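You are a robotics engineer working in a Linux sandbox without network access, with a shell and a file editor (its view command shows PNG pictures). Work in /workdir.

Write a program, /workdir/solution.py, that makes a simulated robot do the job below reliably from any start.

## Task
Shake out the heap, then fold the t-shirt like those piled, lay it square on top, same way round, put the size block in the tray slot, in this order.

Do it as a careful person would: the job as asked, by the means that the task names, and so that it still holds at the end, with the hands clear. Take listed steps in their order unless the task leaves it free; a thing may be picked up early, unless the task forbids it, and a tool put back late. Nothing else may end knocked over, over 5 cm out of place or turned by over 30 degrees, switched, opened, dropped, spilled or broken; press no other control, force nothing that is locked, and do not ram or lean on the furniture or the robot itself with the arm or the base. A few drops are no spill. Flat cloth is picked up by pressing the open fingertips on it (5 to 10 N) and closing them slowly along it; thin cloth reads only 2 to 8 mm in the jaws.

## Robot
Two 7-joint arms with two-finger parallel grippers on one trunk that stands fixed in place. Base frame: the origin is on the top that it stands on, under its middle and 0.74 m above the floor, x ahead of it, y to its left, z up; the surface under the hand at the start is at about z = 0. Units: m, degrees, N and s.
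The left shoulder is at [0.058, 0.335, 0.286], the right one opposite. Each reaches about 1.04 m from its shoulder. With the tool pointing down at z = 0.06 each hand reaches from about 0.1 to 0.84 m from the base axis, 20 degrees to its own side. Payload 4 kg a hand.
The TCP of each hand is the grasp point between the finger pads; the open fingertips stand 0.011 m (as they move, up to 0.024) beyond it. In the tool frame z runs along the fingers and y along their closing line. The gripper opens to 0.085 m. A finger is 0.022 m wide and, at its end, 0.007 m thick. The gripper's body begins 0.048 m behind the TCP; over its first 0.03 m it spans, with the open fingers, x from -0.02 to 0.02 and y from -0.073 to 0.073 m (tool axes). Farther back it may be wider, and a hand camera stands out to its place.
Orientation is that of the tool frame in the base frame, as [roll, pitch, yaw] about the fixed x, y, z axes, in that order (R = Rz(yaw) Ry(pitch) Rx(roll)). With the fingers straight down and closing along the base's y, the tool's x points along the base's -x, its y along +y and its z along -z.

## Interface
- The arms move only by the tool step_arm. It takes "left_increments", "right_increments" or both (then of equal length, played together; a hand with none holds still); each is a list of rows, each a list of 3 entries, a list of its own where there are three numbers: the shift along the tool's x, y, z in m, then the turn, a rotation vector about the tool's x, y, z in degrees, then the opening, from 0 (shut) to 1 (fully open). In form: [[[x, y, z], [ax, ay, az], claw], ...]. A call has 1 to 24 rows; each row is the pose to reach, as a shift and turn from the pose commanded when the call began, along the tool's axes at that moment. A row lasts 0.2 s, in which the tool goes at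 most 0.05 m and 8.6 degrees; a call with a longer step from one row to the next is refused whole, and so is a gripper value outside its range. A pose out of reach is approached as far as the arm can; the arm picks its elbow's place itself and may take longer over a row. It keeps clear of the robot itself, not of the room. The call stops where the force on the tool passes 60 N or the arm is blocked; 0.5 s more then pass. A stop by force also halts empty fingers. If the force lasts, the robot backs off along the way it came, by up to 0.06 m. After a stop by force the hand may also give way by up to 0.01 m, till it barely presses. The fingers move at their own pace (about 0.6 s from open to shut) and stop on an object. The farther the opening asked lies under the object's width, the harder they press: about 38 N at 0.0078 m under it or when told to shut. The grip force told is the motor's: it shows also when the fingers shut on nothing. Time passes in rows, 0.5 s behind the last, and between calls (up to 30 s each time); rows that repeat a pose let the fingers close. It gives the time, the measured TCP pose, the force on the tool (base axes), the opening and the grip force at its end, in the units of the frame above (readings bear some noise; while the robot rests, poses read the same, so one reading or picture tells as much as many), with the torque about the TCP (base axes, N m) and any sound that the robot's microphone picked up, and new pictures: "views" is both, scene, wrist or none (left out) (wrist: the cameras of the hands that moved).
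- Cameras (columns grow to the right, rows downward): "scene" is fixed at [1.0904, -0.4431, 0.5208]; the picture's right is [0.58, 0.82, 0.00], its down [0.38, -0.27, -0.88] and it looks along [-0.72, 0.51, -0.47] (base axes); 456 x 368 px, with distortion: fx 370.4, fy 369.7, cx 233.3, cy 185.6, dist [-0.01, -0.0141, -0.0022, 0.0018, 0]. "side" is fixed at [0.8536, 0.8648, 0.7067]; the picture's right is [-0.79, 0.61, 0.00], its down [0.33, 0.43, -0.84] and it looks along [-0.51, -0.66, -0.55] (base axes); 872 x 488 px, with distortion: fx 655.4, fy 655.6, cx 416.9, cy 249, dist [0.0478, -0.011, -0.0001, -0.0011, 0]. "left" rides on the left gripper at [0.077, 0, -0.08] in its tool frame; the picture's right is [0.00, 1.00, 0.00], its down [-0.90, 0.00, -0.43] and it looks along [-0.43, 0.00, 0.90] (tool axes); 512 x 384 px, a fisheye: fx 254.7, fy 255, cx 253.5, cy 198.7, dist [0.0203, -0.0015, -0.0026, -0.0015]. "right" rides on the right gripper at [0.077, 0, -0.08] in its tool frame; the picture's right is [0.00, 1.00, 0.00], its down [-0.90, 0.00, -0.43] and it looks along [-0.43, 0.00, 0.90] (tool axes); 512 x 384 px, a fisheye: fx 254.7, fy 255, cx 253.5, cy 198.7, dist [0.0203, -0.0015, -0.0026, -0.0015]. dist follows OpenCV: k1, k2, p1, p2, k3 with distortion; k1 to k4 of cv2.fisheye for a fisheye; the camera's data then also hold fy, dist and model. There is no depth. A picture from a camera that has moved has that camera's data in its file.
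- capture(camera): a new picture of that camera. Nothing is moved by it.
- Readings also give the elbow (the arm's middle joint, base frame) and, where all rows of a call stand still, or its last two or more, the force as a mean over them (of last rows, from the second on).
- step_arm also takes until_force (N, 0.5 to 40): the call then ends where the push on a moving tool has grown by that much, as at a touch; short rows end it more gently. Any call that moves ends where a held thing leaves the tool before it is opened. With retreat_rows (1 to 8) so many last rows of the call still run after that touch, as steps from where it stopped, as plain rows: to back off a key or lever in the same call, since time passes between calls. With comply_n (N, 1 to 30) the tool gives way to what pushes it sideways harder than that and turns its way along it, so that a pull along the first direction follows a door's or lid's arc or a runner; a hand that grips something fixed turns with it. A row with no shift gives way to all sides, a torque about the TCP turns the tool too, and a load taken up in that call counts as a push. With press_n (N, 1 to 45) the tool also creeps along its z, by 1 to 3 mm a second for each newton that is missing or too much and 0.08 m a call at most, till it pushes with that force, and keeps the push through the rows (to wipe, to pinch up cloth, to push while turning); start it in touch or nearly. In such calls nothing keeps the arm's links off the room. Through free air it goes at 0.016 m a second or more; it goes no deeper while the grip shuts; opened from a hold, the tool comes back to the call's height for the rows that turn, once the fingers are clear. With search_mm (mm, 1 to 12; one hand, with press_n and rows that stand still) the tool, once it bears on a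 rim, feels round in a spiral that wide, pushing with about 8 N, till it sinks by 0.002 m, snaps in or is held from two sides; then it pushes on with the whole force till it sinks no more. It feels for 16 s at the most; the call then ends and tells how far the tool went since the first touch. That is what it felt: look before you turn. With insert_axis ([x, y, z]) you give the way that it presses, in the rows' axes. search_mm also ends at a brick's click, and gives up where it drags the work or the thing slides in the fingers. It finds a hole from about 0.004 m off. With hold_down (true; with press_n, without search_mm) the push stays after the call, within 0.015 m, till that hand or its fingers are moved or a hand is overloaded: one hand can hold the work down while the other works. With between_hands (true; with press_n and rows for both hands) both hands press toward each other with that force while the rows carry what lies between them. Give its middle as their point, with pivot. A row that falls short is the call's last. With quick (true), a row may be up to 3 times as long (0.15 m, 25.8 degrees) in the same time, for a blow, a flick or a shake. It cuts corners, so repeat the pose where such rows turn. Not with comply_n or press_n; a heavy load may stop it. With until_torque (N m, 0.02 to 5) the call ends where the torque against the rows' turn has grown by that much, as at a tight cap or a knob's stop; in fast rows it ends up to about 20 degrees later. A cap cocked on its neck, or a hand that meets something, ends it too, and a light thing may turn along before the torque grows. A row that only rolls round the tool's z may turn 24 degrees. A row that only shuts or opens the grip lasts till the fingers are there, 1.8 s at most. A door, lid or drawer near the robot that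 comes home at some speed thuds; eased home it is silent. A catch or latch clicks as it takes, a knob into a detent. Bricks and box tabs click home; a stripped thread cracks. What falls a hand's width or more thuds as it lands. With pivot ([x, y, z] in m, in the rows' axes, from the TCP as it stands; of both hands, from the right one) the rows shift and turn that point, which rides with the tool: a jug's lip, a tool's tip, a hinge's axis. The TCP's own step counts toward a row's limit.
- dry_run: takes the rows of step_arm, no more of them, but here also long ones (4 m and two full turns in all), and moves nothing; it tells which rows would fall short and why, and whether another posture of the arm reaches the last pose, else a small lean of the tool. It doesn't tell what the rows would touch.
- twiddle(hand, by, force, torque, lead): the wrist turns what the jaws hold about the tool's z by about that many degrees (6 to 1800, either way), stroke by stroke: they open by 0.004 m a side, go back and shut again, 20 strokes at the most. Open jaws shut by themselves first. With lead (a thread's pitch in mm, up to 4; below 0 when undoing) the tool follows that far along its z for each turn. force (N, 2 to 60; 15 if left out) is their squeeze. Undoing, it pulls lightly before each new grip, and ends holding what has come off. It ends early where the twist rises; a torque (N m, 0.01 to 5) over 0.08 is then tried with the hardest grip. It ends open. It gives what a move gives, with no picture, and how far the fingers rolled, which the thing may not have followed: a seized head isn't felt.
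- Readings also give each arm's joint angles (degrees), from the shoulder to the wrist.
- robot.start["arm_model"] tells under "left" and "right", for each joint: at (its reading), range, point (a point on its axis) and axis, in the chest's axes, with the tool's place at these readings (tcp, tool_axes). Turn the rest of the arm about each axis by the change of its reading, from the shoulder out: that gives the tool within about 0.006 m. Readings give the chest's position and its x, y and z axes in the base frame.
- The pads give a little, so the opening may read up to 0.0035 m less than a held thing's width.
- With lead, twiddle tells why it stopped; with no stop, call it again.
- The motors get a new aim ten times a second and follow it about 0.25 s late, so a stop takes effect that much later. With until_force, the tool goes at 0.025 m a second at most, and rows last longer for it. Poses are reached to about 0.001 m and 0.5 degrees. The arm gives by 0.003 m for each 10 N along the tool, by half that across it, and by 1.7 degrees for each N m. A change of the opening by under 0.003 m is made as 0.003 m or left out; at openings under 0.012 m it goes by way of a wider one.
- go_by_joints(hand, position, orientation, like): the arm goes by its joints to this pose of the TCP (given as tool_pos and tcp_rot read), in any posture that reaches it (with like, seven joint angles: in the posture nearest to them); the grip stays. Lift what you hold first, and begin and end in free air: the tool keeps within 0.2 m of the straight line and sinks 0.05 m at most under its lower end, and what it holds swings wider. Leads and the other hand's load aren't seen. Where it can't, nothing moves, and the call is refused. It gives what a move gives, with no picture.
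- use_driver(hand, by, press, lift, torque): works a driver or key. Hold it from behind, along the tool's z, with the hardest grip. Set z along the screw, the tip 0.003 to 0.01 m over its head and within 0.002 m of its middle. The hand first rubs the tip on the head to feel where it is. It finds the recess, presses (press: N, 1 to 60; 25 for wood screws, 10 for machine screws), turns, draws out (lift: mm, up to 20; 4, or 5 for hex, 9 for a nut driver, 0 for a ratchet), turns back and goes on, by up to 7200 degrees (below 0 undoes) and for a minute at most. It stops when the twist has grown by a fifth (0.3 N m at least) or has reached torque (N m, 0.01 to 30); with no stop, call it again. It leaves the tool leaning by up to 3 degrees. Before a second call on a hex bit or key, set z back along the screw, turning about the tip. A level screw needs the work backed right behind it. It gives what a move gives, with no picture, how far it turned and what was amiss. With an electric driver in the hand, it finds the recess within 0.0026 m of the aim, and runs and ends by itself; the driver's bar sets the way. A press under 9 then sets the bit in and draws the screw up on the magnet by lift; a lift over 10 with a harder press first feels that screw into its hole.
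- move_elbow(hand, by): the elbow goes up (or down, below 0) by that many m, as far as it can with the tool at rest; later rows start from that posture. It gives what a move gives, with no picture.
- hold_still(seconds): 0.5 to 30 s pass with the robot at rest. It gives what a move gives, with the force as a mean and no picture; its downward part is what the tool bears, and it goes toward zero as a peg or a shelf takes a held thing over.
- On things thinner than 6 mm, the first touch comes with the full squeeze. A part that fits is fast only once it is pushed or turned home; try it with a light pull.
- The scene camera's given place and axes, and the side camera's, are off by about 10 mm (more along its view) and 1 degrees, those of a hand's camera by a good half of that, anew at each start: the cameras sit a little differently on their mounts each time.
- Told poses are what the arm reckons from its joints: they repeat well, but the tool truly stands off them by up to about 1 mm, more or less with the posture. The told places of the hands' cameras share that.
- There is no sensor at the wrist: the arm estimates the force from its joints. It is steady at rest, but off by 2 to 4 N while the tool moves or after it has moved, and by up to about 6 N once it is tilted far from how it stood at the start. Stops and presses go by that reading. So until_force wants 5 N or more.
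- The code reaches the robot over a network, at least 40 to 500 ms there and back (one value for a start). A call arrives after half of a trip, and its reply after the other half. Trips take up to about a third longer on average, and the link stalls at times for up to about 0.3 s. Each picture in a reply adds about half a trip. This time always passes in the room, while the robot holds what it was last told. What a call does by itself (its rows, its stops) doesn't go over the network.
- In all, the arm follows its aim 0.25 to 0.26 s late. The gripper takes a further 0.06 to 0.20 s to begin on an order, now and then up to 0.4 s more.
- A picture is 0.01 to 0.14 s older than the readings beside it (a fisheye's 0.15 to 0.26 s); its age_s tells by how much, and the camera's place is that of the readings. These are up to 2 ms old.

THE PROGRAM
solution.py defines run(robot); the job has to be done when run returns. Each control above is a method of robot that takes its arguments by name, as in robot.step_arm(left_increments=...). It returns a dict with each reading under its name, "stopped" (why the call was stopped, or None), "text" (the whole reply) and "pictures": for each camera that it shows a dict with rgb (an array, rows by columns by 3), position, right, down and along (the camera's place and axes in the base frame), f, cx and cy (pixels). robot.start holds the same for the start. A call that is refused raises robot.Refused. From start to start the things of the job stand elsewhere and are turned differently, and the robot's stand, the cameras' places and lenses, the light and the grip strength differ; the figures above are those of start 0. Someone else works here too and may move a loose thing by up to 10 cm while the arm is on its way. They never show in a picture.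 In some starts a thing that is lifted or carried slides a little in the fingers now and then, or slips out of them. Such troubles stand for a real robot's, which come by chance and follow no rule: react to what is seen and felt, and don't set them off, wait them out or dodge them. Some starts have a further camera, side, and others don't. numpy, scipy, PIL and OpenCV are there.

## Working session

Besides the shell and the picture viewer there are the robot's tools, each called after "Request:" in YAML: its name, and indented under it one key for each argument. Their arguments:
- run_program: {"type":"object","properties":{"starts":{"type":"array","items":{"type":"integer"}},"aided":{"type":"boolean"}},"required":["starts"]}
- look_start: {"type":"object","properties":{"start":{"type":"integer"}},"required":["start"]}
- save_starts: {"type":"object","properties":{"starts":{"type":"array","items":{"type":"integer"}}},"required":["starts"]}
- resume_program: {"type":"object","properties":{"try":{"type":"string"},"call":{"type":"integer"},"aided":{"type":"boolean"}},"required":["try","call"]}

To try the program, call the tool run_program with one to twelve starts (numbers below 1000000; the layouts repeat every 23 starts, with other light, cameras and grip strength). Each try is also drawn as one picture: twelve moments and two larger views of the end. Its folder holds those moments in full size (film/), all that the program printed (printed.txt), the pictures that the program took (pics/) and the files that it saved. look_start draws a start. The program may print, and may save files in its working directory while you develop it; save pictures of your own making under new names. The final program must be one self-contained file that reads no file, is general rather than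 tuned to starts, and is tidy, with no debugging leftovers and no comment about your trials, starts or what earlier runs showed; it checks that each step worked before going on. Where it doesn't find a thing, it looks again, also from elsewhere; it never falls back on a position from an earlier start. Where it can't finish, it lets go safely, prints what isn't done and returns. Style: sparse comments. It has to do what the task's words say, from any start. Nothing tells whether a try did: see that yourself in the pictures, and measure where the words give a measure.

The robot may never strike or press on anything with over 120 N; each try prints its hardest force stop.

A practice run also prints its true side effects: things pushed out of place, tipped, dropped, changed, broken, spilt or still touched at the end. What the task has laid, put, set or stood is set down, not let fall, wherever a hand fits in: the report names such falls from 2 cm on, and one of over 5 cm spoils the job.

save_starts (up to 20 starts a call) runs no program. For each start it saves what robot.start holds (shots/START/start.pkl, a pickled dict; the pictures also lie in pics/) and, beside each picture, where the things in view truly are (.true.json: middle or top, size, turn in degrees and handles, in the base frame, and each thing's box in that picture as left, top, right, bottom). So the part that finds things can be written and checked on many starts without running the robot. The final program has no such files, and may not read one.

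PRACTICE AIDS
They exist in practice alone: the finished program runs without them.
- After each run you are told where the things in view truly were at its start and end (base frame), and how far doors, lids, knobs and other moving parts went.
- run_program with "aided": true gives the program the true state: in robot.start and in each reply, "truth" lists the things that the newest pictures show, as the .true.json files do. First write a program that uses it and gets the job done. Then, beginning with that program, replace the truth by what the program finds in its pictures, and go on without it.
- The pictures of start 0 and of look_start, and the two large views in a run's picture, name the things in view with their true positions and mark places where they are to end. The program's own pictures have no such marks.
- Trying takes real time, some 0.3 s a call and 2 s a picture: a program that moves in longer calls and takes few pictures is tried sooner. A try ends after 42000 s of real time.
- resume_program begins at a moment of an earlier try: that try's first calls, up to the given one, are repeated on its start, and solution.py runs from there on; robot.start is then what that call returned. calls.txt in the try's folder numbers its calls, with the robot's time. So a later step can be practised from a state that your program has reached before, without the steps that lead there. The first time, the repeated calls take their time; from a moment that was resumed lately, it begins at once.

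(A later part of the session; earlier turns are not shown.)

View /workdir/out/v.png

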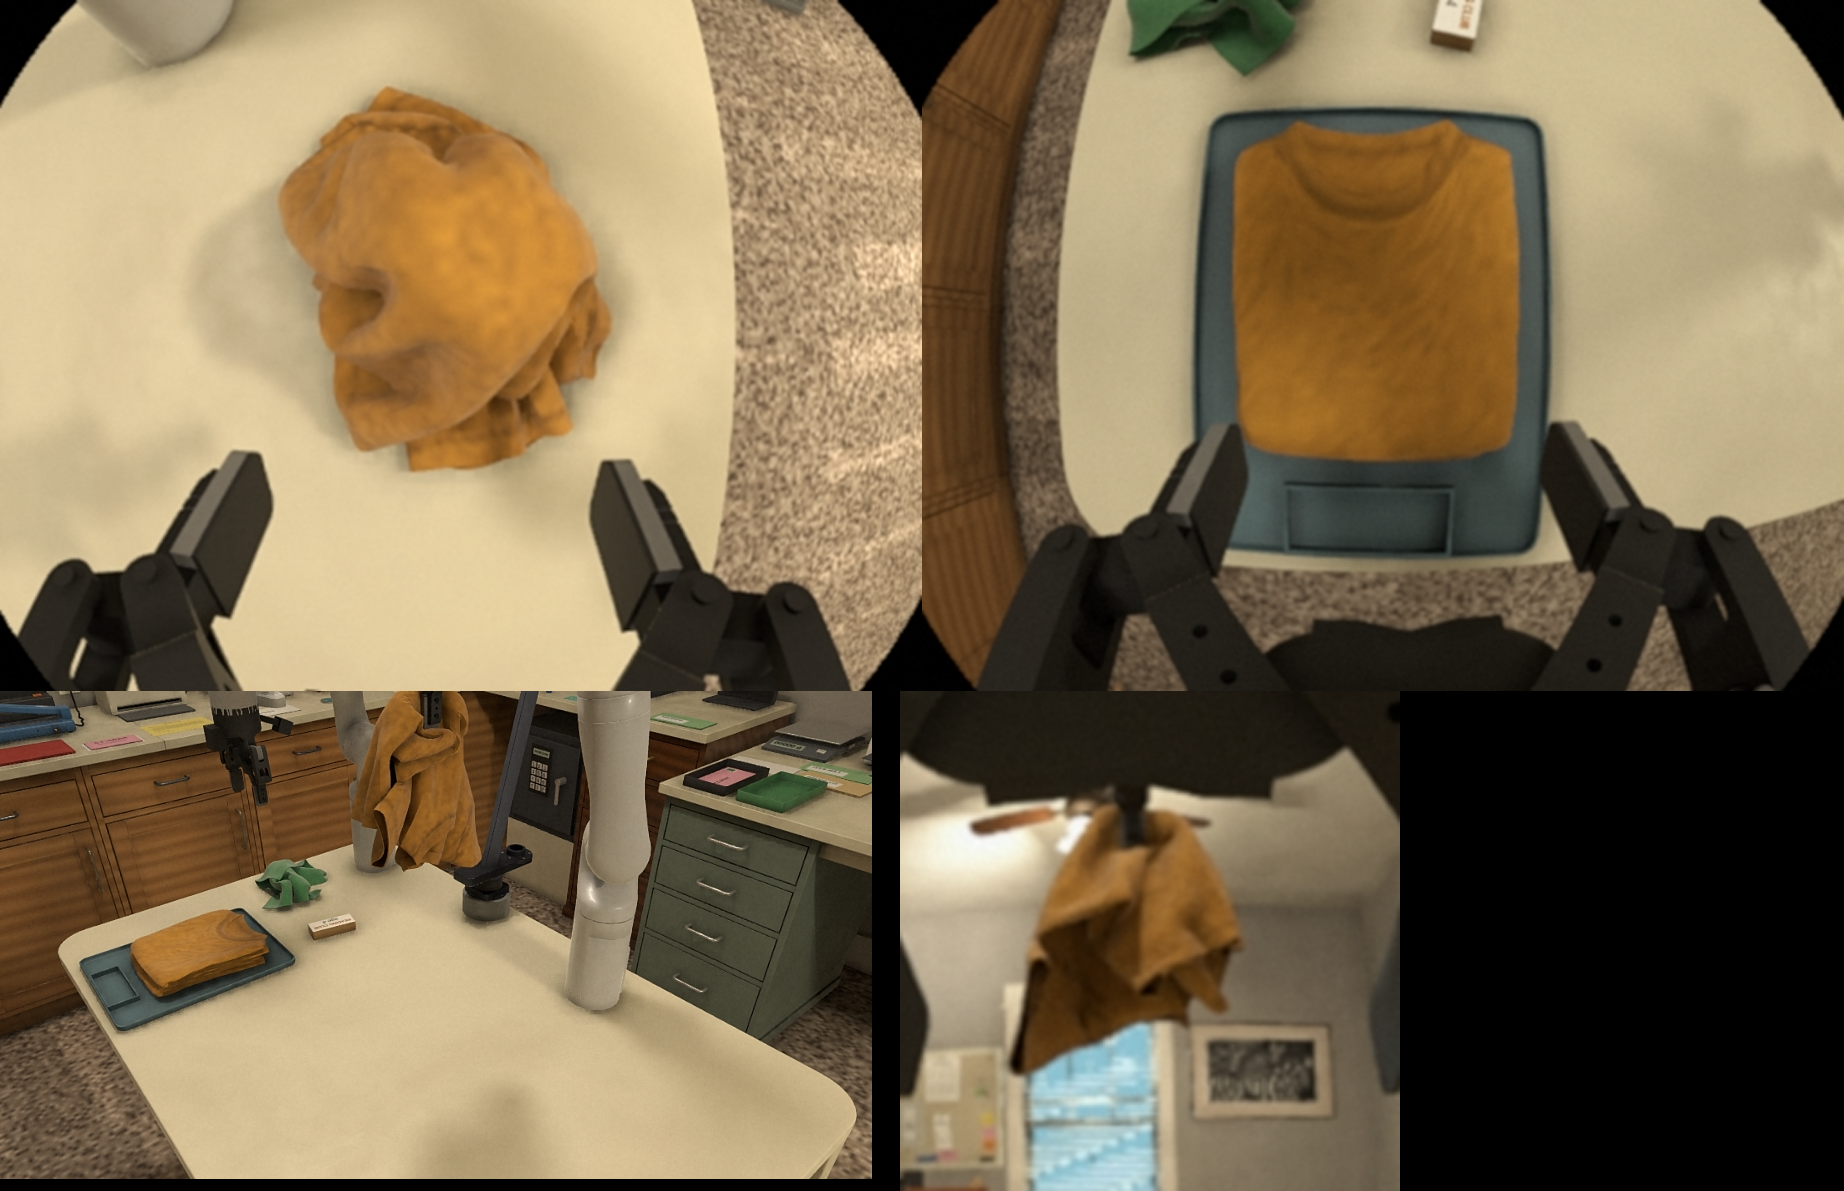

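```bash
cd /workdir; which gcc cc g++ clang tcc rustc go; python3 -c "import numba" ; python3 -V; cat > dev/lib1.py <<'E'
import time
import numpy as np
import cv2
from scipy.spatial.transform import Rotation as Rot

HANDS = ("left", "right")
SHOULDER={'left':np.array([0.06,0.33,0.286]),'right':np.array([0.06,-0.33,0.286])}
FLIP=np.diag([-1.,1.,-1.])
def unit(v):
    v=np.asarray(v,float); return v/(np.linalg.norm(v)+1e-12)
def heading(v): return np.degrees(np.arctan2(v[1],v[0]))
def ray(a): return np.array([np.cos(np.radians(a)),np.sin(np.radians(a))])
def near(a,to,period=360.): return a+period*np.round((to-a)/period)
def frame(q):
    """q = x y z yaw leanx leany claw"""
    return Rot.from_rotvec([q[5],-q[4],0],degrees=True).as_matrix()@Rot.from_euler('z',q[3],degrees=True).as_matrix()@FLIP
def tip(claw):
    return 0.024-0.057*(0.9945-np.cos(np.arcsin(claw*0.0425/0.057-0.104)))

class Bot:
    def __init__(s, robot):
        s.robot=robot; s.r=robot.start
        s.claw={h:min(1.,s.r[h+'_gripper_width']/0.085) for h in HANDS}
        for h in HANDS:
            if s.r[h+'_finger_force']>5: s.claw[h]=0.
        s.t0=time.time(); s.truth=s.r.get('truth')
    def pos(s,h): return np.array(s.r[h+'_tool_pos'],float)
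    def rot(s,h): return Rot.from_euler('xyz',s.r[h+'_tcp_rot'],degrees=True).as_matrix()
    def q(s,h):
        P,R=s.pos(h),s.rot(h)
        lean=unit(R[:2,2])*np.degrees(np.arccos(np.clip(-R[2,2],-1,1)))
        Y=Rot.from_rotvec([lean[1],-lean[0],0],degrees=True).as_matrix().T@R@FLIP
        j7=s.r[h+'_joint angles'][6]*(1 if h=='right' else -1)
        yaw=near(heading(Y[:,0]),heading(P-SHOULDER[h])-180+j7)
        return np.array([*P,yaw,*lean,s.claw[h]])
    def mid(s,h,p): return heading(np.asarray(p)[:2]-SHOULDER[h][:2])-180
    def jaw(s,h,p,along,prefer=None):
        return near(along-90,s.mid(h,p) if prefer is None else prefer,180)
    def log(s,*a):
        print('[%.1f|%.0f]'%(s.r['t'],time.time()-s.t0),*a,flush=True)
    def state(s,tag=''):
        s.log(tag,s.r['stopped'],[l for l in s.r['text'].split('\n') if ':' not in l[:24] and 'allow a turn' not in l])
        for h in HANDS:
            print('      ',h,np.round(s.q(h),3).tolist(),'F',s.r[h+'_ft_force'],'w',s.r[h+'_gripper_width'],s.r[h+'_finger_force'],'j',s.r[h+'_joint angles'],'el',s.r[h+'_elbow'])
    def play(s,paths,**kw):
        n=max(len(p) for p in paths.values())
        paths={h:list(p)+[p[-1]]*(n-len(p)) for h,p in paths.items()}
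        for i in range(0,n,24):
            a={}
            for h,p in paths.items():
                P,R=s.pos(h),s.rot(h)
                a[h+'_increments']=[[(R.T@(q[:3]-P)).tolist(),Rot.from_matrix(R.T@frame(q)).as_rotvec(degrees=True).tolist(),float(np.clip(q[6],0,1))] for q in p[i:i+24]]
                s.claw[h]=p[i:i+24][-1][6]
            s.r=s.robot.step_arm(**a,**kw)
            if s.r['stopped']: break
        return s.r
    def lines(s,goals,step=0.045,turn=8.,cur=None):
        cur=cur or {h:s.q(h) for h in goals}
        out={h:[] for h in goals}
        for k in range(max(len(g) for g in goals.values())):
            nxt={}
            for h,g in goals.items():
                w=list(g[min(k,len(g)-1)])+[None]*7
                nxt[h]=np.array([cur[h][j] if w[j] is None else w[j] for j in range(7)],float)
            n=1
            for h in goals:
                d=nxt[h]-cur[h]
                n=max(n,int(np.ceil(np.linalg.norm(d[:3])/step)),int(np.ceil(np.linalg.norm(d[3:6])*(1+np.linalg.norm(nxt[h][4:6])/300)/turn)))
            for h in goals:
                out[h]+=[cur[h]+(nxt[h]-cur[h])*i/n for i in range(1,n+1)]
                cur[h]=nxt[h]
        return out
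    def go(s,goals,step=0.045,turn=7.8,**kw):
        goals={h:(g if isinstance(g,list) else [g]) for h,g in goals.items()}
        if kw.get('quick'): step,turn=3*step,3*turn
        return s.play(s.lines(goals,step,turn),**kw)
    def pinch(s,hands,n=5,press=7,wait=3):
        paths={}
        for h in hands:
            q=s.q(h)
            paths[h]=[np.r_[q[:6],c] for c in [q[6]]*wait+list(np.linspace(q[6],0,n+1)[1:])+[0]]
        return s.play(paths,press_n=press)
    def cap(s,c):
        r=s.robot.capture(camera=c)
        if 'truth' in r: s.truth=r['truth']
        return r['pictures'][c]
    def shirt(s):
        for x in s.truth:
            if x['name']=='orange club t-shirt': return x
    def tell(s,tag=''):
        x=s.shirt(); s.log(tag,x and {k:x[k] for k in ('centre','own_corners','neck','top_z','lies_open')})

def which(robot):
    p=robot.start['left_tool_pos']
    return min(STARTS,key=lambda k:np.abs(np.array(STARTS[k])-p).sum())
E
python3 - <<'E' >> dev/lib1.py
import pickle
print('STARTS=',{i:pickle.load(open(f'shots/{i}/start.pkl','rb'))['left_tool_pos'] for i in range(40)})
E
cat > dev/e2.py <<'E'
N=None
def run(robot):
    b=Bot(robot); k=which(robot); print('start',k, time.time())
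    x=b.shirt(); c=np.array(x['centre'][:2]); oc=np.array(x['own_corners'])[:,:2]
    if k in (12,13):
        g={}
        for h,p in (('left',oc[2]),('right',oc[3])):
            u=unit(p-c); p=p-u*0.015
            along=heading(u)+(0 if k==13 else 90)
            yaw=b.jaw(h,p,along)
            g[h]=(p,yaw)
        print(g)
        b.go({h:(N,N,0.3,yaw,0,0,0.5) for h,(p,yaw) in g.items()},quick=True); b.state('turn')
        b.go({h:[(*p,0.2,yaw,0,0,0.5),(*p,0.032)] for h,(p,yaw) in g.items()}); b.state('down')
        b.pinch(HANDS); b.state('pinch')
        y0=0.03 if k==12 else 0.13
        X=0.55 if k==13 else 0.3
        b.go({'left':[(N,N,0.15),(0.42,y0+0.22,0.52,-180,10,0)],'right':[(N,N,0.15),(0.42,y0-0.22,0.52,-180,10,0)]}); b.state('up')
        b.cap('side'); b.tell()
        q={h:b.q(h) for h in HANDS}
        d=np.array([0,0,0.1,0,0,0,0]); e=np.array([0.08,0,0,0,0,0,0])
        b.play({h:[q[h]+e,q[h]+e,q[h]-e*0.6,q[h]-e*0.6,q[h]+e,q[h]+e,q[h],q[h],q[h],q[h]] for h in HANDS},quick=True); b.state('shake')
        b.cap('side'); b.cap('scene'); b.tell()
        if k==13: W=[(0.62,N,0.46,N,20,0),(0.6,N,0.40),(0.22,N,0.04,N,0,0)]
        else: W=[(0.22,N,0.46,N,0,0),(0.24,N,0.40),(0.62,N,0.04,N,0,0)]
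        b.go({h:W for h in HANDS}); b.state('laid')
        b.go({h:[(N,N,N,N,N,N,0.5)]*2+[(N,N,0.15)] for h in HANDS})
        b.go({'left':(0.55,y0+0.15,0.42,-180,0,0,1),'right':(0.55,y0-0.15,0.42,-180,0,0,1)}); b.state('clear')
        for cam in ('left','right','side'): b.cap(cam); b.tell()
    else:
        p=oc[2] if k==0 else np.array(x['neck'][:2])
        u=unit(p-c); p=p-u*0.015; yaw=b.jaw('left',p,heading(u))
        b.go({'left':(N,N,0.3,yaw,0,0,0.5),'right':(0.4,-0.1,0.35,-140)},quick=True); b.state('turn')
        b.go({'left':[(*p,0.2,yaw,0,0,0.5),(*p,0.032)]}); b.state('down')
        b.pinch(['left']); b.state('pinch')
        b.go({'left':[(N,N,0.3),(0.6,0.3,0.68,-180,50,0)]}); b.state('up')
        q=b.q('left'); e=np.array([0,0,0.1,0,0,0,0])
        b.play({'left':[q-e,q-e,q,q,q-e,q-e,q,q,q,q]},quick=True); b.state('shake')
        b.cap('side'); b.cap('scene'); b.tell()
        b.go({'left':[(0.62,0.2,0.55,N,35,0),(0.25,0.5,0.04,N,0,0)]}); b.state('laid')
        b.go({'left':[(N,N,N,N,N,N,0.5)]*2+[(N,N,0.15),(0.55,0.35,0.42,-180,0,0,1)]}); b.state('clear')
        for cam in ('left','side'): b.cap(cam); b.tell()
    print(time.time())
E
cat dev/lib1.py dev/e2.py > solution.py
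```

```text
Python 3.13.15
which: no gcc in (/usr/local/sbin:/usr/local/bin:/usr/sbin:/usr/bin:/sbin:/bin)
which: no cc in (/usr/local/sbin:/usr/local/bin:/usr/sbin:/usr/bin:/sbin:/bin)
which: no g++ in (/usr/local/sbin:/usr/local/bin:/usr/sbin:/usr/bin:/sbin:/bin)
which: no clang in (/usr/local/sbin:/usr/local/bin:/usr/sbin:/usr/bin:/sbin:/bin)
which: no tcc in (/usr/local/sbin:/usr/local/bin:/usr/sbin:/usr/bin:/sbin:/bin)
which: no rustc in (/usr/local/sbin:/usr/local/bin:/usr/sbin:/usr/bin:/sbin:/bin)
which: no go in (/usr/local/sbin:/usr/local/bin:/usr/sbin:/usr/bin:/sbin:/bin)
Traceback (most recent call last):
  File "<string>", line 1, in <module>
    import numba
ModuleNotFoundError: No module named 'numba'
```

Request:
run_program:
  starts: [13,12,0,23]
  aided: true

```text
start 13: the program ran to its end; ended at 36 s after 14 calls; force stops 0; side effects: none; picture: runs/004_start13/film.png
truly, at the start (base frame, m): orange club t-shirt middle [0.315, 0.38, 0.034], its own corners (two of the hem, then the upper outer ends) [[0.338, 0.315, 0.002], [0.32, 0.368, 0.001], [0.394, 0.438, 0.001], [0.258, 0.296, 0.005]], the middle of its top edge [0.289, 0.468, 0.002], 21% lying open; size block middle [0.299, -0.366, 0.011], turned 147.0 degrees; tray slot top [0.674, -0.344, 0.004], turned 90.0 degrees; folded orange club t-shirt middle [0.511, -0.342, 0.035], turned 92.0 degrees; folded orange club t-shirt middle [0.517, -0.348, 0.014], turned 89.0 degrees; shirt tray middle [0.541, -0.345, 0.007], turned 90.0 degrees
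truly, at the end (base frame, m): orange club t-shirt middle [0.435, -0.054, 0.017], its own corners (two of the hem, then the upper outer ends) [[0.417, -0.038, 0.001], [0.648, -0.082, 0.002], [0.63, 0.003, 0.014], [0.296, 0.002, 0.011]], the middle of its top edge [0.443, -0.101, 0.032], 34% lying open; size block middle [0.299, -0.366, 0.011], turned 147.0 degrees; tray slot top [0.674, -0.344, 0.004], turned 90.0 degrees
.381, 9.324, 0.74, 0.0] F [-1.0, -0.6, 0.0] w 0.0048 12.9 j [46.9, 14.3, 7.5, 56.5, 3.6, 101.7, -28.2] el [0.136, -0.2569, 0.693]
[16.5|665]  {'centre': [0.416, -0.037, 0.288], 'own_corners': [[0.372, 0.016, 0.216], [0.351, -0.063, 0.059], [0.511, 0.006, 0.11], [0.411, -0.022, 0.447]], 'neck': [0.434, -0.096, 0.304], 'top_z': 0.489, 'lies_open': 0.19}
[21.4|824] shake None []
       left [0.42, 0.31, 0.495, -186.078, 9.492, -6.385, 0.0] F [0.1, -0.6, 1.0] w 0.0 16.2 j [53.1, -0.3, 56.6, 73.2, -6.7, 97.7, 8.1] el [0.0679, 0.333, 0.707]
       right [0.409, -0.055, 0.49, -169.189, 9.242, 0.655, 0.0] F [-0.5, 0.3, 0.8] w 0.0048 12.7 j [46.3, 14.6, 6.6, 56.4, 3.9, 101.6, -28.3] el [0.1379, -0.2571, 0.6931]
[21.4|862]  {'centre': [0.425, -0.056, 0.285], 'own_corners': [[0.364, -0.034, 0.205], [0.457, -0.103, 0.062], [0.484, -0.046, 0.097], [0.411, -0.023, 0.446]], 'neck': [0.426, -0.098, 0.304], 'top_z': 0.489, 'lies_open': 0.13}
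[27.8|966] laid None ['left hand out of reach, approached as far as the arm can: row 17 (row 17: joint 4 at its end (1 is at the shoulder); short by 0.01 m and 0.0 degrees)']
       left [0.291, 0.31, 0.107, -186.184, 3.732, 0.098, 0.0] F [1.3, 0.6, 2.0] w 0.0 15.9 j [34.5, 11.3, 34.3, 144.9, -16.1, 22.8, 19.9] el [0.134, 0.2869, 0.6979]
       right [0.282, -0.055, 0.1, -169.314, 3.237, 0.103, 0.0] F [0.6, 0.0, -0.7] w 0.0048 13.1 j [55.9, 23.6, 3.6, 122.9, 2.0, 31.4, -43.6] el [0.1589, -0.1929, 0.6709]
[33.3|1000] clear None []
       left [0.551, 0.282, 0.419, -180.0, -0.2, -0.1, 1.0] F [-0.7, -0.4, 0.0] w 0.0848 0.0 j [24.8, 28.5, 40.2, 52.6, -18.6, 104.3, 7.2] el [0.2479, 0.2512, 0.6541]
       right [0.549, -0.019, 0.418, -179.9, 0.1, 0.0, 1.0] F [-0.4, -0.7, 1.5] w 0.0853 0.1 j [32.4, 45.9, 0.0, 15.8, 0.1, 118.2, -32.2] el [0.3181, -0.1731, 0.5789]
[33.3|1002]  {'centre': [0.435, -0.054, 0.017], 'own_corners': [[0.417, -0.038, 0.001], [0.648, -0.082, 0.002], [0.63, 0.003, 0.014], [0.296, 0.002, 0.011]], 'neck': [0.443, -0.101, 0.032], 'top_z': 0.049, 'lies_open': 0.34}
[33.3|1005]  {'centre': [0.435, -0.054, 0.017], 'own_corners': [[0.417, -0.038, 0.001], [0.648, -0.082, 0.002], [0.63, 0.003, 0.014], [0.296, 0.002, 0.011]], 'neck': [0.443, -0.101, 0.032], 'top_z': 0.049, 'lies_open': 0.34}
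[33.3|1007]  {'centre': [0.435, -0.054, 0.017], 'own_corners': [[0.417, -0.038, 0.001], [0.648, -0.082, 0.002], [0.63, 0.003, 0.014], [0.296, 0.002, 0.011]], 'neck': [0.443, -0.101, 0.032], 'top_z': 0.049, 'lies_open': 0.34}
1798580294.828509

start 12: the program ran to its end; ended at 40 s after 14 calls; force stops 0; side effects: none; picture: runs/004_start12/film.png
truly, at the start (base frame, m): orange club t-shirt middle [0.305, 0.288, 0.034], its own corners (two of the hem, then the upper outer ends) [[0.305, 0.218, 0.002], [0.306, 0.274, 0.001], [0.398, 0.316, 0.001], [0.223, 0.227, 0.005]], the middle of its top edge [0.309, 0.379, 0.002], 21% lying open; size block middle [0.317, -0.425, 0.011], turned 71.0 degrees; tray slot top [0.685, -0.483, 0.004], turned 92.0 degrees; folded orange club t-shirt middle [0.522, -0.485, 0.035], turned 93.0 degrees; folded orange club t-shirt middle [0.528, -0.49, 0.014], turned 90.0 degrees; shirt tray middle [0.552, -0.487, 0.007], turned 92.0 degrees
truly, at the end (base frame, m): orange club t-shirt middle [0.477, 0.251, 0.019], its own corners (two of the hem, then the upper outer ends) [[0.491, 0.252, 0.002], [0.521, 0.226, 0.015], [0.627, 0.267, 0.004], [0.344, 0.189, 0.001]], the middle of its top edge [0.412, 0.236, 0.005], 32% lying open; size block middle [0.317, -0.425, 0.011], turned 71.0 degrees; tray slot top [0.685, -0.483, 0.004], turned 92.0 degrees
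truly, parts that move: flat brown box right lid wing turns from 90 (shut) to 0 (open) degrees: 0 at the start, 0 to 0 on the way, 0 at the end; flat brown box right side turns from 90 (shut) to 0 (open) degrees: 0 at the start, 0 to 0 on the way, 0 at the end
54, 0.497, -179.2, 9.399, 0.131, 0.0] F [-0.4, 0.2, -2.4] w 0.0044 40.0 j [45.5, 1.7, 33.6, 70.7, 1.1, 98.7, -12.5] el [0.076, 0.323, 0.7062]
       right [0.411, -0.165, 0.499, -178.048, 9.215, -0.281, 0.0] F [-2.2, -2.4, -0.7] w 0.0 0.0 j [-21.4, 17.9, -77.2, 63.3, 26.1, 105.4, -43.8] el [0.1711, -0.385, 0.688]
[19.6|600]  {'centre': [0.393, 0.255, 0.339], 'own_corners': [[0.45, 0.28, 0.312], [0.411, 0.26, 0.378], [0.446, 0.266, 0.457], [0.417, 0.217, 0.115]], 'neck': [0.428, 0.254, 0.252], 'top_z': 0.499, 'lies_open': 0.12}
[24.6|760] shake None []
       left [0.418, 0.254, 0.496, -179.2, 9.399, 0.131, 0.0] F [-0.7, 0.3, -1.4] w 0.0044 40.0 j [45.8, 1.8, 34.0, 70.8, 1.0, 98.6, -12.4] el [0.0761, 0.3218, 0.7061]
       right [0.411, -0.164, 0.5, -177.956, 9.219, -0.365, 0.0] F [1.4, -2.3, -1.1] w 0.0 0.0 j [-20.5, 16.8, -74.2, 63.4, 24.5, 104.8, -42.4] el [0.1652, -0.38, 0.6899]
[24.6|806]  {'centre': [0.396, 0.251, 0.338], 'own_corners': [[0.451, 0.275, 0.309], [0.411, 0.26, 0.377], [0.447, 0.267, 0.458], [0.42, 0.223, 0.113]], 'neck': [0.428, 0.243, 0.253], 'top_z': 0.498, 'lies_open': 0.12}
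[32.3|944] laid None []
       left [0.619, 0.253, 0.041, -179.2, 0.0, -0.0, 0.0] F [-1.1, -0.4, 0.2] w 0.0044 40.0 j [23.0, 52.7, 28.4, 80.6, -28.0, 53.7, 11.7] el [0.372, 0.2039, 0.538]
       right [0.62, -0.164, 0.042, -177.9, 0.096, 0.104, 0.0] F [-0.6, -0.7, -3.3] w 0.0 0.1 j [-4.2, 60.8, -43.7, 73.7, 43.0, 61.9, -42.3] el [0.4241, -0.3641, 0.495]
[38.0|973] clear None []
       left [0.55, 0.18, 0.421, -180.1, 0.2, 0.1, 1.0] F [0.9, 0.4, 0.8] w 0.0851 0.1 j [32.3, 30.8, 35.1, 47.2, -17.7, 105.8, -6.1] el [0.2478, 0.2191, 0.6453]
       right [0.55, -0.12, 0.42, -180.3, 0.001, 0.2, 1.0] F [-2.2, -2.0, -0.4] w 0.0851 0.1 j [7.3, 39.4, -49.9, 38.1, 31.1, 110.8, -37.9] el [0.322, -0.304, 0.6139]
[38.0|976]  {'centre': [0.477, 0.251, 0.019], 'own_corners': [[0.491, 0.252, 0.002], [0.521, 0.226, 0.015], [0.627, 0.267, 0.004], [0.344, 0.189, 0.001]], 'neck': [0.412, 0.236, 0.005], 'top_z': 0.05, 'lies_open': 0.32}
[38.0|979]  {'centre': [0.477, 0.251, 0.019], 'own_corners': [[0.491, 0.252, 0.002], [0.521, 0.226, 0.015], [0.627, 0.267, 0.004], [0.344, 0.189, 0.001]], 'neck': [0.412, 0.236, 0.005], 'top_z': 0.05, 'lies_open': 0.32}
[38.0|981]  {'centre': [0.477, 0.251, 0.019], 'own_corners': [[0.491, 0.252, 0.002], [0.521, 0.226, 0.015], [0.627, 0.267, 0.004], [0.344, 0.189, 0.001]], 'neck': [0.412, 0.236, 0.005], 'top_z': 0.05, 'lies_open': 0.32}
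1798580266.247699

start 0: the program ran to its end; ended at 34 s after 11 calls; force stops 0; side effects: none; picture: runs/004_start0/film.png
truly, at the start (base frame, m): orange club t-shirt middle [0.277, 0.545, 0.034], its own corners (two of the hem, then the upper outer ends) [[0.254, 0.48, 0.002], [0.273, 0.532, 0.001], [0.375, 0.54, 0.001], [0.18, 0.517, 0.005]], the middle of its top edge [0.313, 0.63, 0.002], 21% lying open; size block middle [0.3, -0.134, 0.011], turned -12.0 degrees; tray slot top [0.703, -0.209, 0.004], turned 89.0 degrees; folded orange club t-shirt middle [0.54, -0.203, 0.035], turned 90.0 degrees; folded orange club t-shirt middle [0.546, -0.208, 0.014], turned 87.0 degrees; shirt tray middle [0.569, -0.206, 0.007], turned 89.0 degrees
truly, at the end (base frame, m): orange club t-shirt middle [0.377, 0.381, 0.02], its own corners (two of the hem, then the upper outer ends) [[0.265, 0.417, 0.002], [0.276, 0.39, 0.013], [0.495, 0.288, 0.026], [0.403, 0.338, 0.007]], the middle of its top edge [0.489, 0.349, 0.002], 25% lying open; size block middle [0.3, -0.134, 0.011], turned -12.0 degrees; tray slot top [0.703, -0.209, 0.004], turned 89.0 degrees; folded orange club t-shirt middle [0.54, -0.203, 0.035], turned 90.0 degrees; folded orange club t-shirt middle [0.546, -0.208, 0.014], turned 87.0 degrees; shirt tray middle [0.569, -0.206, 0.007], turned 89.0 degrees; green cloth middle [0.277, -0.35, 0.021], its own corners [[0.242, -0.266, 0.023], [0.369, -0.306, 0.003], [0.309, -0.326, 0.043], [0.184, -0.337, 0.001]], 30% lying open
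2] el [0.09, -0.1492, 0.6649]
[13.7|542] pinch None []
       left [0.36, 0.542, 0.031, -92.499, -0.391, 0.217, 0.0] F [-1.2, -1.5, 6.8] w 0.0068 4.5 j [-58.2, 40.6, -32.7, 120.4, 43.1, 31.5, -94.0] el [0.197, 0.564, 0.6079]
       right [0.4, -0.1, 0.35, -140.2, -0.128, 0.154, 1.0] F [0.0, 0.2, -1.1] w 0.0851 0.0 j [83.9, 25.0, 77.3, 84.6, -24.5, 89.7, 32.2] el [0.09, -0.1492, 0.6649]
[18.9|723] up None []
       left [0.596, 0.302, 0.68, -180.187, 50.199, -0.456, 0.0] F [-2.1, -5.0, -1.5] w 0.0033 37.1 j [-42.4, 12.9, -71.1, 50.0, 29.9, 76.7, -16.4] el [0.118, 0.396, 0.6969]
       right [0.4, -0.1, 0.35, -140.2, -0.128, 0.154, 1.0] F [-0.1, 0.3, -1.0] w 0.0851 0.1 j [83.9, 24.9, 77.3, 84.6, -24.5, 89.7, 32.2] el [0.09, -0.1492, 0.6649]
[23.7|869] shake None []
       left [0.595, 0.301, 0.68, -180.087, 50.2, -0.369, 0.0] F [-1.6, -2.9, -0.9] w 0.0033 38.0 j [-44.5, 15.5, -80.4, 50.0, 37.4, 78.7, -19.8] el [0.129, 0.4121, 0.693]
       right [0.4, -0.1, 0.35, -140.2, -0.128, 0.154, 1.0] F [0.1, 0.3, -1.1] w 0.0851 0.1 j [83.9, 25.0, 77.3, 84.6, -24.5, 89.7, 32.2] el [0.09, -0.1492, 0.6649]
[23.7|880]  {'centre': [0.625, 0.302, 0.468], 'own_corners': [[0.562, 0.277, 0.496], [0.612, 0.236, 0.57], [0.71, 0.294, 0.346], [0.56, 0.291, 0.301]], 'neck': [0.616, 0.328, 0.314], 'top_z': 0.677, 'lies_open': 0.11}
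[29.0|954] laid None []
       left [0.251, 0.499, 0.039, -180.201, 0.199, -0.401, 0.0] F [0.7, -2.4, 2.1] w 0.0033 37.5 j [-80.6, 41.6, -54.2, 140.2, 71.1, 34.2, -32.8] el [0.0968, 0.603, 0.6041]
       right [0.4, -0.1, 0.35, -140.2, -0.128, 0.154, 1.0] F [0.2, 0.3, -1.3] w 0.0851 0.1 j [83.9, 24.9, 77.3, 84.6, -24.5, 89.6, 32.2] el [0.09, -0.1492, 0.6649]
[33.1|982] clear None []
       left [0.552, 0.348, 0.419, -180.0, -0.2, 0.0, 1.0] F [-0.1, -0.2, 1.6] w 0.0851 0.0 j [-27.7, 36.8, -65.0, 50.3, 34.9, 108.7, -19.6] el [0.2751, 0.453, 0.6262]
       right [0.4, -0.1, 0.35, -140.2, -0.128, 0.154, 1.0] F [-0.1, 0.4, -1.1] w 0.0851 0.0 j [83.9, 24.9, 77.3, 84.6, -24.5, 89.6, 32.2] el [0.09, -0.1492, 0.6649]
[33.1|984]  {'centre': [0.377, 0.381, 0.02], 'own_corners': [[0.265, 0.417, 0.002], [0.276, 0.39, 0.013], [0.495, 0.288, 0.026], [0.403, 0.338, 0.007]], 'neck': [0.489, 0.349, 0.002], 'top_z': 0.05, 'lies_open': 0.25}
[33.1|985]  {'centre': [0.377, 0.381, 0.02], 'own_corners': [[0.265, 0.417, 0.002], [0.276, 0.39, 0.013], [0.495, 0.288, 0.026], [0.403, 0.338, 0.007]], 'neck': [0.489, 0.349, 0.002], 'top_z': 0.05, 'lies_open': 0.25}
1798580272.8847353

start 23: the program ran to its end; ended at 30 s after 11 calls; force stops 0; side effects: none; picture: runs/004_start23/film.png
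truly, at the start (base frame, m): orange club t-shirt middle [0.277, 0.545, 0.034], its own corners (two of the hem, then the upper outer ends) [[0.254, 0.48, 0.002], [0.273, 0.532, 0.001], [0.375, 0.54, 0.001], [0.18, 0.517, 0.005]], the middle of its top edge [0.313, 0.63, 0.002], 21% lying open; size block middle [0.3, -0.134, 0.011], turned -12.0 degrees; tray slot top [0.703, -0.209, 0.004], turned 89.0 degrees; folded orange club t-shirt middle [0.54, -0.203, 0.035], turned 90.0 degrees; folded orange club t-shirt middle [0.546, -0.208, 0.014], turned 87.0 degrees; shirt tray middle [0.569, -0.206, 0.007], turned 89.0 degrees
truly, at the end (base frame, m): orange club t-shirt middle [0.355, 0.387, 0.017], its own corners (two of the hem, then the upper outer ends) [[0.484, 0.271, 0.002], [0.499, 0.321, 0.007], [0.411, 0.462, 0.004], [0.443, 0.376, 0.029]], the middle of its top edge [0.256, 0.532, 0.002], 35% lying open; size block middle [0.3, -0.134, 0.011], turned -12.0 degrees; tray slot top [0.703, -0.209, 0.004], turned 89.0 degrees; folded orange club t-shirt middle [0.54, -0.203, 0.035], turned 90.0 degrees; folded orange club t-shirt middle [0.546, -0.208, 0.014], turned 87.0 degrees; shirt tray middle [0.569, -0.206, 0.007], turned 89.0 degrees; green cloth middle [0.277, -0.35, 0.021], its own corners [[0.242, -0.266, 0.023], [0.369, -0.306, 0.003], [0.309, -0.326, 0.043], [0.184, -0.337, 0.001]], 30% lying open
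85.0, -27.0, 90.5, 35.1] el [0.086, -0.1339, 0.6581]
[11.0|374] pinch None []
       left [0.307, 0.617, 0.03, -202.7, 0.0, 0.0, 0.0] F [0.9, 1.9, 6.9] w 0.0037 20.4 j [-94.1, 77.6, -86.3, 117.8, 80.7, 81.1, 0.1] el [0.0198, 0.738, 0.382]
       right [0.4, -0.1, 0.35, -140.0, 0.371, 0.181, 1.0] F [-0.4, 0.4, -1.9] w 0.0853 0.0 j [85.7, 27.1, 82.2, 85.0, -27.0, 90.6, 35.1] el [0.0858, -0.134, 0.657]
[15.6|564] up None []
       left [0.599, 0.296, 0.678, -180.515, 49.701, -0.152, 0.0] F [1.0, 1.3, -0.6] w 0.0031 18.9 j [-41.6, 18.3, -84.8, 48.9, 44.5, 81.6, -22.2] el [0.147, 0.4219, 0.6868]
       right [0.4, -0.1, 0.35, -140.0, 0.371, 0.181, 1.0] F [-0.4, 0.3, -1.9] w 0.0853 0.0 j [85.7, 27.1, 82.2, 85.0, -27.0, 90.5, 35.0] el [0.0859, -0.1341, 0.6578]
[19.4|696] shake None []
       left [0.6, 0.297, 0.677, -180.307, 49.9, -0.121, 0.0] F [1.1, 0.7, -0.4] w 0.0031 19.7 j [-42.3, 17.5, -83.3, 49.6, 42.6, 80.4, -21.9] el [0.142, 0.419, 0.6889]
       right [0.4, -0.1, 0.35, -140.0, 0.371, 0.181, 1.0] F [-0.3, 0.4, -1.9] w 0.0853 0.1 j [85.7, 27.1, 82.1, 85.0, -27.0, 90.5, 35.0] el [0.086, -0.134, 0.657]
[19.4|710]  {'centre': [0.622, 0.297, 0.454], 'own_corners': [[0.555, 0.268, 0.23], [0.617, 0.311, 0.266], [0.694, 0.32, 0.508], [0.655, 0.322, 0.382]], 'neck': [0.636, 0.324, 0.634], 'top_z': 0.687, 'lies_open': 0.1}
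[25.1|884] laid None []
       left [0.25, 0.5, 0.041, -180.3, 0.002, 0.3, 0.0] F [2.3, 0.4, -0.6] w 0.0031 19.7 j [-85.6, 48.3, -65.0, 140.1, 75.1, 44.7, -38.4] el [0.0748, 0.64, 0.57]
       right [0.4, -0.1, 0.35, -140.0, 0.371, 0.181, 1.0] F [-1.1, 0.6, -1.2] w 0.0853 0.1 j [85.7, 27.1, 82.1, 85.0, -27.0, 90.5, 35.0] el [0.086, -0.134, 0.657]
[29.9|922] clear None []
       left [0.55, 0.352, 0.42, -180.1, 0.1, -0.2, 1.0] F [1.1, 0.8, -1.8] w 0.0853 0.1 j [-29.9, 38.2, -70.8, 51.1, 38.2, 109.5, -21.3] el [0.276, 0.466, 0.62]
       right [0.4, -0.1, 0.35, -140.0, 0.294, 0.116, 1.0] F [-1.3, 0.8, -1.4] w 0.0853 0.0 j [85.5, 27.2, 82.0, 84.8, -27.0, 90.7, 35.0] el [0.0861, -0.1331, 0.6569]
[29.9|923]  {'centre': [0.355, 0.387, 0.017], 'own_corners': [[0.484, 0.271, 0.002], [0.499, 0.321, 0.007], [0.411, 0.462, 0.004], [0.443, 0.376, 0.029]], 'neck': [0.256, 0.532, 0.002], 'top_z': 0.061, 'lies_open': 0.35}
[29.9|925]  {'centre': [0.355, 0.387, 0.017], 'own_corners': [[0.484, 0.271, 0.002], [0.499, 0.321, 0.007], [0.411, 0.462, 0.004], [0.443, 0.376, 0.029]], 'neck': [0.256, 0.532, 0.002], 'top_z': 0.061, 'lies_open': 0.35}
1798580212.4427297
```

```bash
cd /workdir; for s in 13 12 0 23; do echo == $s; grep -A2 -E "\] (turn|down|pinch|up) " runs/004_start$s/printed.txt | cut -c1-200 | sed 's/ el .*//' | head -12; ls runs/004_start$s/pics/*.png | xargs -n1 basename | tr '\n' ' '; done; cat > dev/grid.py <<'E'
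import sys,cv2,numpy as np
def grid(files,cols,w,out='out/v.png',labels=None):
    ims=[]
    for i,f in enumerate(files):
        im=cv2.imread(f) if isinstance(f,str) else f
        if im is None: im=np.zeros((10,13,3),np.uint8)
        im=cv2.resize(im,(w,int(round(w*im.shape[0]/im.shape[1]))),interpolation=cv2.INTER_AREA if im.shape[1]>w else cv2.INTER_CUBIC)
        t=labels[i] if labels else (f.replace('runs/','').replace('/pics/',' ').replace('start','s').replace('.png','') if isinstance(f,str) else '')
        cv2.putText(im,t,(3,14),0,0.45,(0,0,0),3);cv2.putText(im,t,(3,14),0,0.45,(0,255,255),1)
        ims.append(im)
    rows=[]
    for k in range(0,len(ims),cols):
        r=ims[k:k+cols]; h=max(i.shape[0] for i in r)
        R=np.zeros((h,w*cols,3),np.uint8)
        for j,i in enumerate(r): R[:i.shape[0],j*w:(j+1)*w]=i
        rows.append(R)
    cv2.imwrite(out,np.vstack(rows))
if __name__=='__main__': grid(sys.argv[3:],int(sys.argv[1]),int(sys.argv[2]))
E
python3 dev/grid.py 4 480 $(for s in 13 12 0 23; do ls runs/004_start$s/pics/*.png | grep -v /000_ | grep -v right; done)
```

```text
== 13
[2.6|7] turn None []
       left [0.5, 0.211, 0.3, -233.7, -0.161, -0.118, 0.5] F [0.8, -0.1, -1.2] w 0.0428 0.0 j [48.4, 26.0, 52.5, 83.2, -20.8, 81.0, 58.2]
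       right [0.445, -0.113, 0.3, -34.1, 0.056, 0.083, 0.5] F [-0.6, -1.9, 0.8] w 0.0428 0.0 j [14.3, 20.5, -21.4, 84.2, 7.5, 76.7, 109.7]
[6.7|67] down None []
       left [0.382, 0.43, 0.032, -233.9, -0.0, -0.0, 0.5] F [-1.0, 1.4, 1.3] w 0.0433 0.1 j [6.7, 36.5, 33.5, 127.9, -44.9, 27.7, 116.5]
       right [0.267, 0.308, 0.031, -34.2, -0.056, -0.083, 0.5] F [-2.3, -0.1, -0.7] w 0.0428 0.1 j [65.4, 66.7, -19.2, 47.2, 18.9, 68.6, 65.3]
[10.9|352] pinch None []
       left [0.382, 0.43, 0.031, -233.8, 0.199, -0.102, 0.0] F [-1.2, -0.6, 6.3] w 0.0036 19.7 j [6.2, 36.5, 32.8, 128.1, -45.3, 27.2, 116.8]
       right [0.27, 0.311, 0.029, -34.4, 0.308, 0.274, 0.0] F [0.2, 1.4, 7.7] w 0.0053 13.4 j [65.5, 67.0, -19.0, 46.9, 19.1, 68.1, 65.2]
[16.5|638] up stopped in row 23 (left hand): the arm was blocked; the commanded pose is now the measured one ['stopped in row 23 (left hand): the arm was blocked; the commanded pose is now the measure
       left [0.42, 0.311, 0.497, -186.055, 9.624, -6.095, 0.0] F [0.1, 0.3, 0.4] w 0.0 16.3 j [49.0, -0.2, 52.4, 72.8, -6.5, 98.0, 8.0]
       right [0.407, -0.056, 0.492, -169.381, 9.324, 0.74, 0.0] F [-1.0, -0.6, 0.0] w 0.0048 12.9 j [46.9, 14.3, 7.5, 56.5, 3.6, 101.7, -28.2]
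000_left.png 000_right.png 000_scene.png 000_side.png 007_side.png 009_side.png 011_scene.png 017_left.png 018_right.png 019_side.png == 12
[3.9|12] turn None []
       left [0.453, 0.079, 0.3, -163.2, -0.038, -0.22, 0.5] F [0.1, -1.6, 1.2] w 0.042 0.0 j [75.5, 53.0, 102.3, 81.7, -54.0, 104.9, -1.7]
       right [0.502, -0.357, 0.3, -143.2, -0.12, 0.16, 0.5] F [-0.2, -1.2, -1.1] w 0.0431 0.0 j [-46.3, 46.2, -89.1, 82.9, 46.1, 94.2, -1.1]
[11.3|65] down None []
       left [0.384, 0.312, 0.033, -163.3, 0.163, 0.153, 0.5] F [-0.9, -1.3, 1.9] w 0.042 0.0 j [19.5, 33.5, 22.2, 130.0, -33.7, 21.7, 14.3]
       right [0.236, 0.236, 0.03, -143.2, -0.0, 0.0, 0.5] F [-0.8, -4.2, -0.4] w 0.0431 0.4 j [48.9, 67.1, -54.8, 71.5, 54.5, 67.6, -69.1]
[15.3|331] pinch None []
       left [0.384, 0.312, 0.029, -163.1, 0.067, 0.125, 0.0] F [-1.7, -0.1, 5.7] w 0.0044 40.0 j [19.0, 34.1, 21.3, 130.1, -34.3, 21.0, 14.6]
       right [0.237, 0.237, 0.03, -143.5, 0.262, 0.318, 0.0] F [-1.8, -4.0, 8.4] w 0.0072 27.8 j [49.0, 66.9, -54.4, 71.7, 54.5, 67.1, -69.4]
[19.6|582] up stopped in row 17 (right hand): the held thing left the tool; the commanded pose is now the measured one ['stopped in row 17 (right hand): the held thing left the tool; the commanded pos
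       left [0.418, 0.254, 0.497, -179.2, 9.399, 0.131, 0.0] F [-0.4, 0.2, -2.4] w 0.0044 40.0 j [45.5, 1.7, 33.6, 70.7, 1.1, 98.7, -12.5]
       right [0.411, -0.165, 0.499, -178.048, 9.215, -0.281, 0.0] F [-2.2, -2.4, -0.7] w 0.0 0.0 j [-21.4, 17.9, -77.2, 63.3, 26.1, 105.4, -43.8]
000_left.png 000_right.png 000_scene.png 000_side.png 007_side.png 009_side.png 011_scene.png 017_left.png 018_right.png 019_side.png == 0
[2.6|8] turn None []
       left [0.42, 0.624, 0.3, -93.1, 0.105, 0.094, 0.5] F [0.6, -2.9, 1.4] w 0.0425 0.0 j [-69.9, 30.0, -50.9, 79.1, 23.1, 81.5, -67.4]
       right [0.4, -0.1, 0.35, -140.5, -0.114, 0.295, 1.0] F [-0.1, 0.2, -1.1] w 0.0851 0.0 j [84.0, 24.9, 77.5, 84.7, -24.6, 89.6, 32.0]
[5.6|94] down None []
       left [0.361, 0.541, 0.032, -92.8, -0.2, 0.01, 0.5] F [-1.6, -2.0, 2.5] w 0.0425 0.4 j [-58.7, 40.7, -33.4, 120.3, 43.1, 31.7, -93.6]
       right [0.4, -0.1, 0.35, -140.2, -0.128, 0.154, 1.0] F [-0.2, 0.4, -1.0] w 0.0851 0.1 j [83.9, 25.0, 77.3, 84.6, -24.5, 89.7, 32.2]
[13.7|542] pinch None []
       left [0.36, 0.542, 0.031, -92.499, -0.391, 0.217, 0.0] F [-1.2, -1.5, 6.8] w 0.0068 4.5 j [-58.2, 40.6, -32.7, 120.4, 43.1, 31.5, -94.0]
       right [0.4, -0.1, 0.35, -140.2, -0.128, 0.154, 1.0] F [0.0, 0.2, -1.1] w 0.0851 0.0 j [83.9, 25.0, 77.3, 84.6, -24.5, 89.7, 32.2]
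[18.9|723] up None []
       left [0.596, 0.302, 0.68, -180.187, 50.199, -0.456, 0.0] F [-2.1, -5.0, -1.5] w 0.0033 37.1 j [-42.4, 12.9, -71.1, 50.0, 29.9, 76.7, -16.4]
       right [0.4, -0.1, 0.35, -140.2, -0.128, 0.154, 1.0] F [-0.1, 0.3, -1.0] w 0.0851 0.1 j [83.9, 24.9, 77.3, 84.6, -24.5, 89.7, 32.2]
000_left.png 000_right.png 000_scene.png 000_side.png 009_side.png 010_scene.png 014_left.png 015_side.png == 23
[3.4|10] turn None []
       left [0.472, 0.489, 0.3, -203.0, 0.145, -0.17, 0.5] F [1.8, 0.6, -1.1] w 0.0425 0.1 j [-63.5, 51.5, -96.8, 83.4, 51.9, 99.2, -2.5]
       right [0.4, -0.1, 0.35, -140.2, 0.307, 0.256, 1.0] F [-1.1, 1.1, -1.1] w 0.0853 0.2 j [85.7, 27.1, 82.3, 85.0, -27.1, 90.6, 34.9]
[6.0|61] down None []
       left [0.306, 0.618, 0.035, -202.9, 0.0, 0.0, 0.5] F [1.2, 1.8, 7.2] w 0.0428 0.6 j [-94.2, 77.4, -87.0, 117.6, 80.1, 81.6, 0.7]
       right [0.4, -0.1, 0.35, -140.0, 0.371, 0.181, 1.0] F [-0.4, 0.3, -1.7] w 0.0853 0.0 j [85.7, 27.1, 82.2, 85.0, -27.0, 90.5, 35.1]
[11.0|374] pinch None []
       left [0.307, 0.617, 0.03, -202.7, 0.0, 0.0, 0.0] F [0.9, 1.9, 6.9] w 0.0037 20.4 j [-94.1, 77.6, -86.3, 117.8, 80.7, 81.1, 0.1]
       right [0.4, -0.1, 0.35, -140.0, 0.371, 0.181, 1.0] F [-0.4, 0.4, -1.9] w 0.0853 0.0 j [85.7, 27.1, 82.2, 85.0, -27.0, 90.6, 35.1]
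[15.6|564] up None []
       left [0.599, 0.296, 0.678, -180.515, 49.701, -0.152, 0.0] F [1.0, 1.3, -0.6] w 0.0031 18.9 j [-41.6, 18.3, -84.8, 48.9, 44.5, 81.6, -22.2]
       right [0.4, -0.1, 0.35, -140.0, 0.371, 0.181, 1.0] F [-0.4, 0.3, -1.9] w 0.0853 0.0 j [85.7, 27.1, 82.2, 85.0, -27.0, 90.5, 35.0]
000_left.png 000_right.png 000_scene.png 000_side.png 008_side.png 009_scene.png 013_left.png 014_side.png 
```

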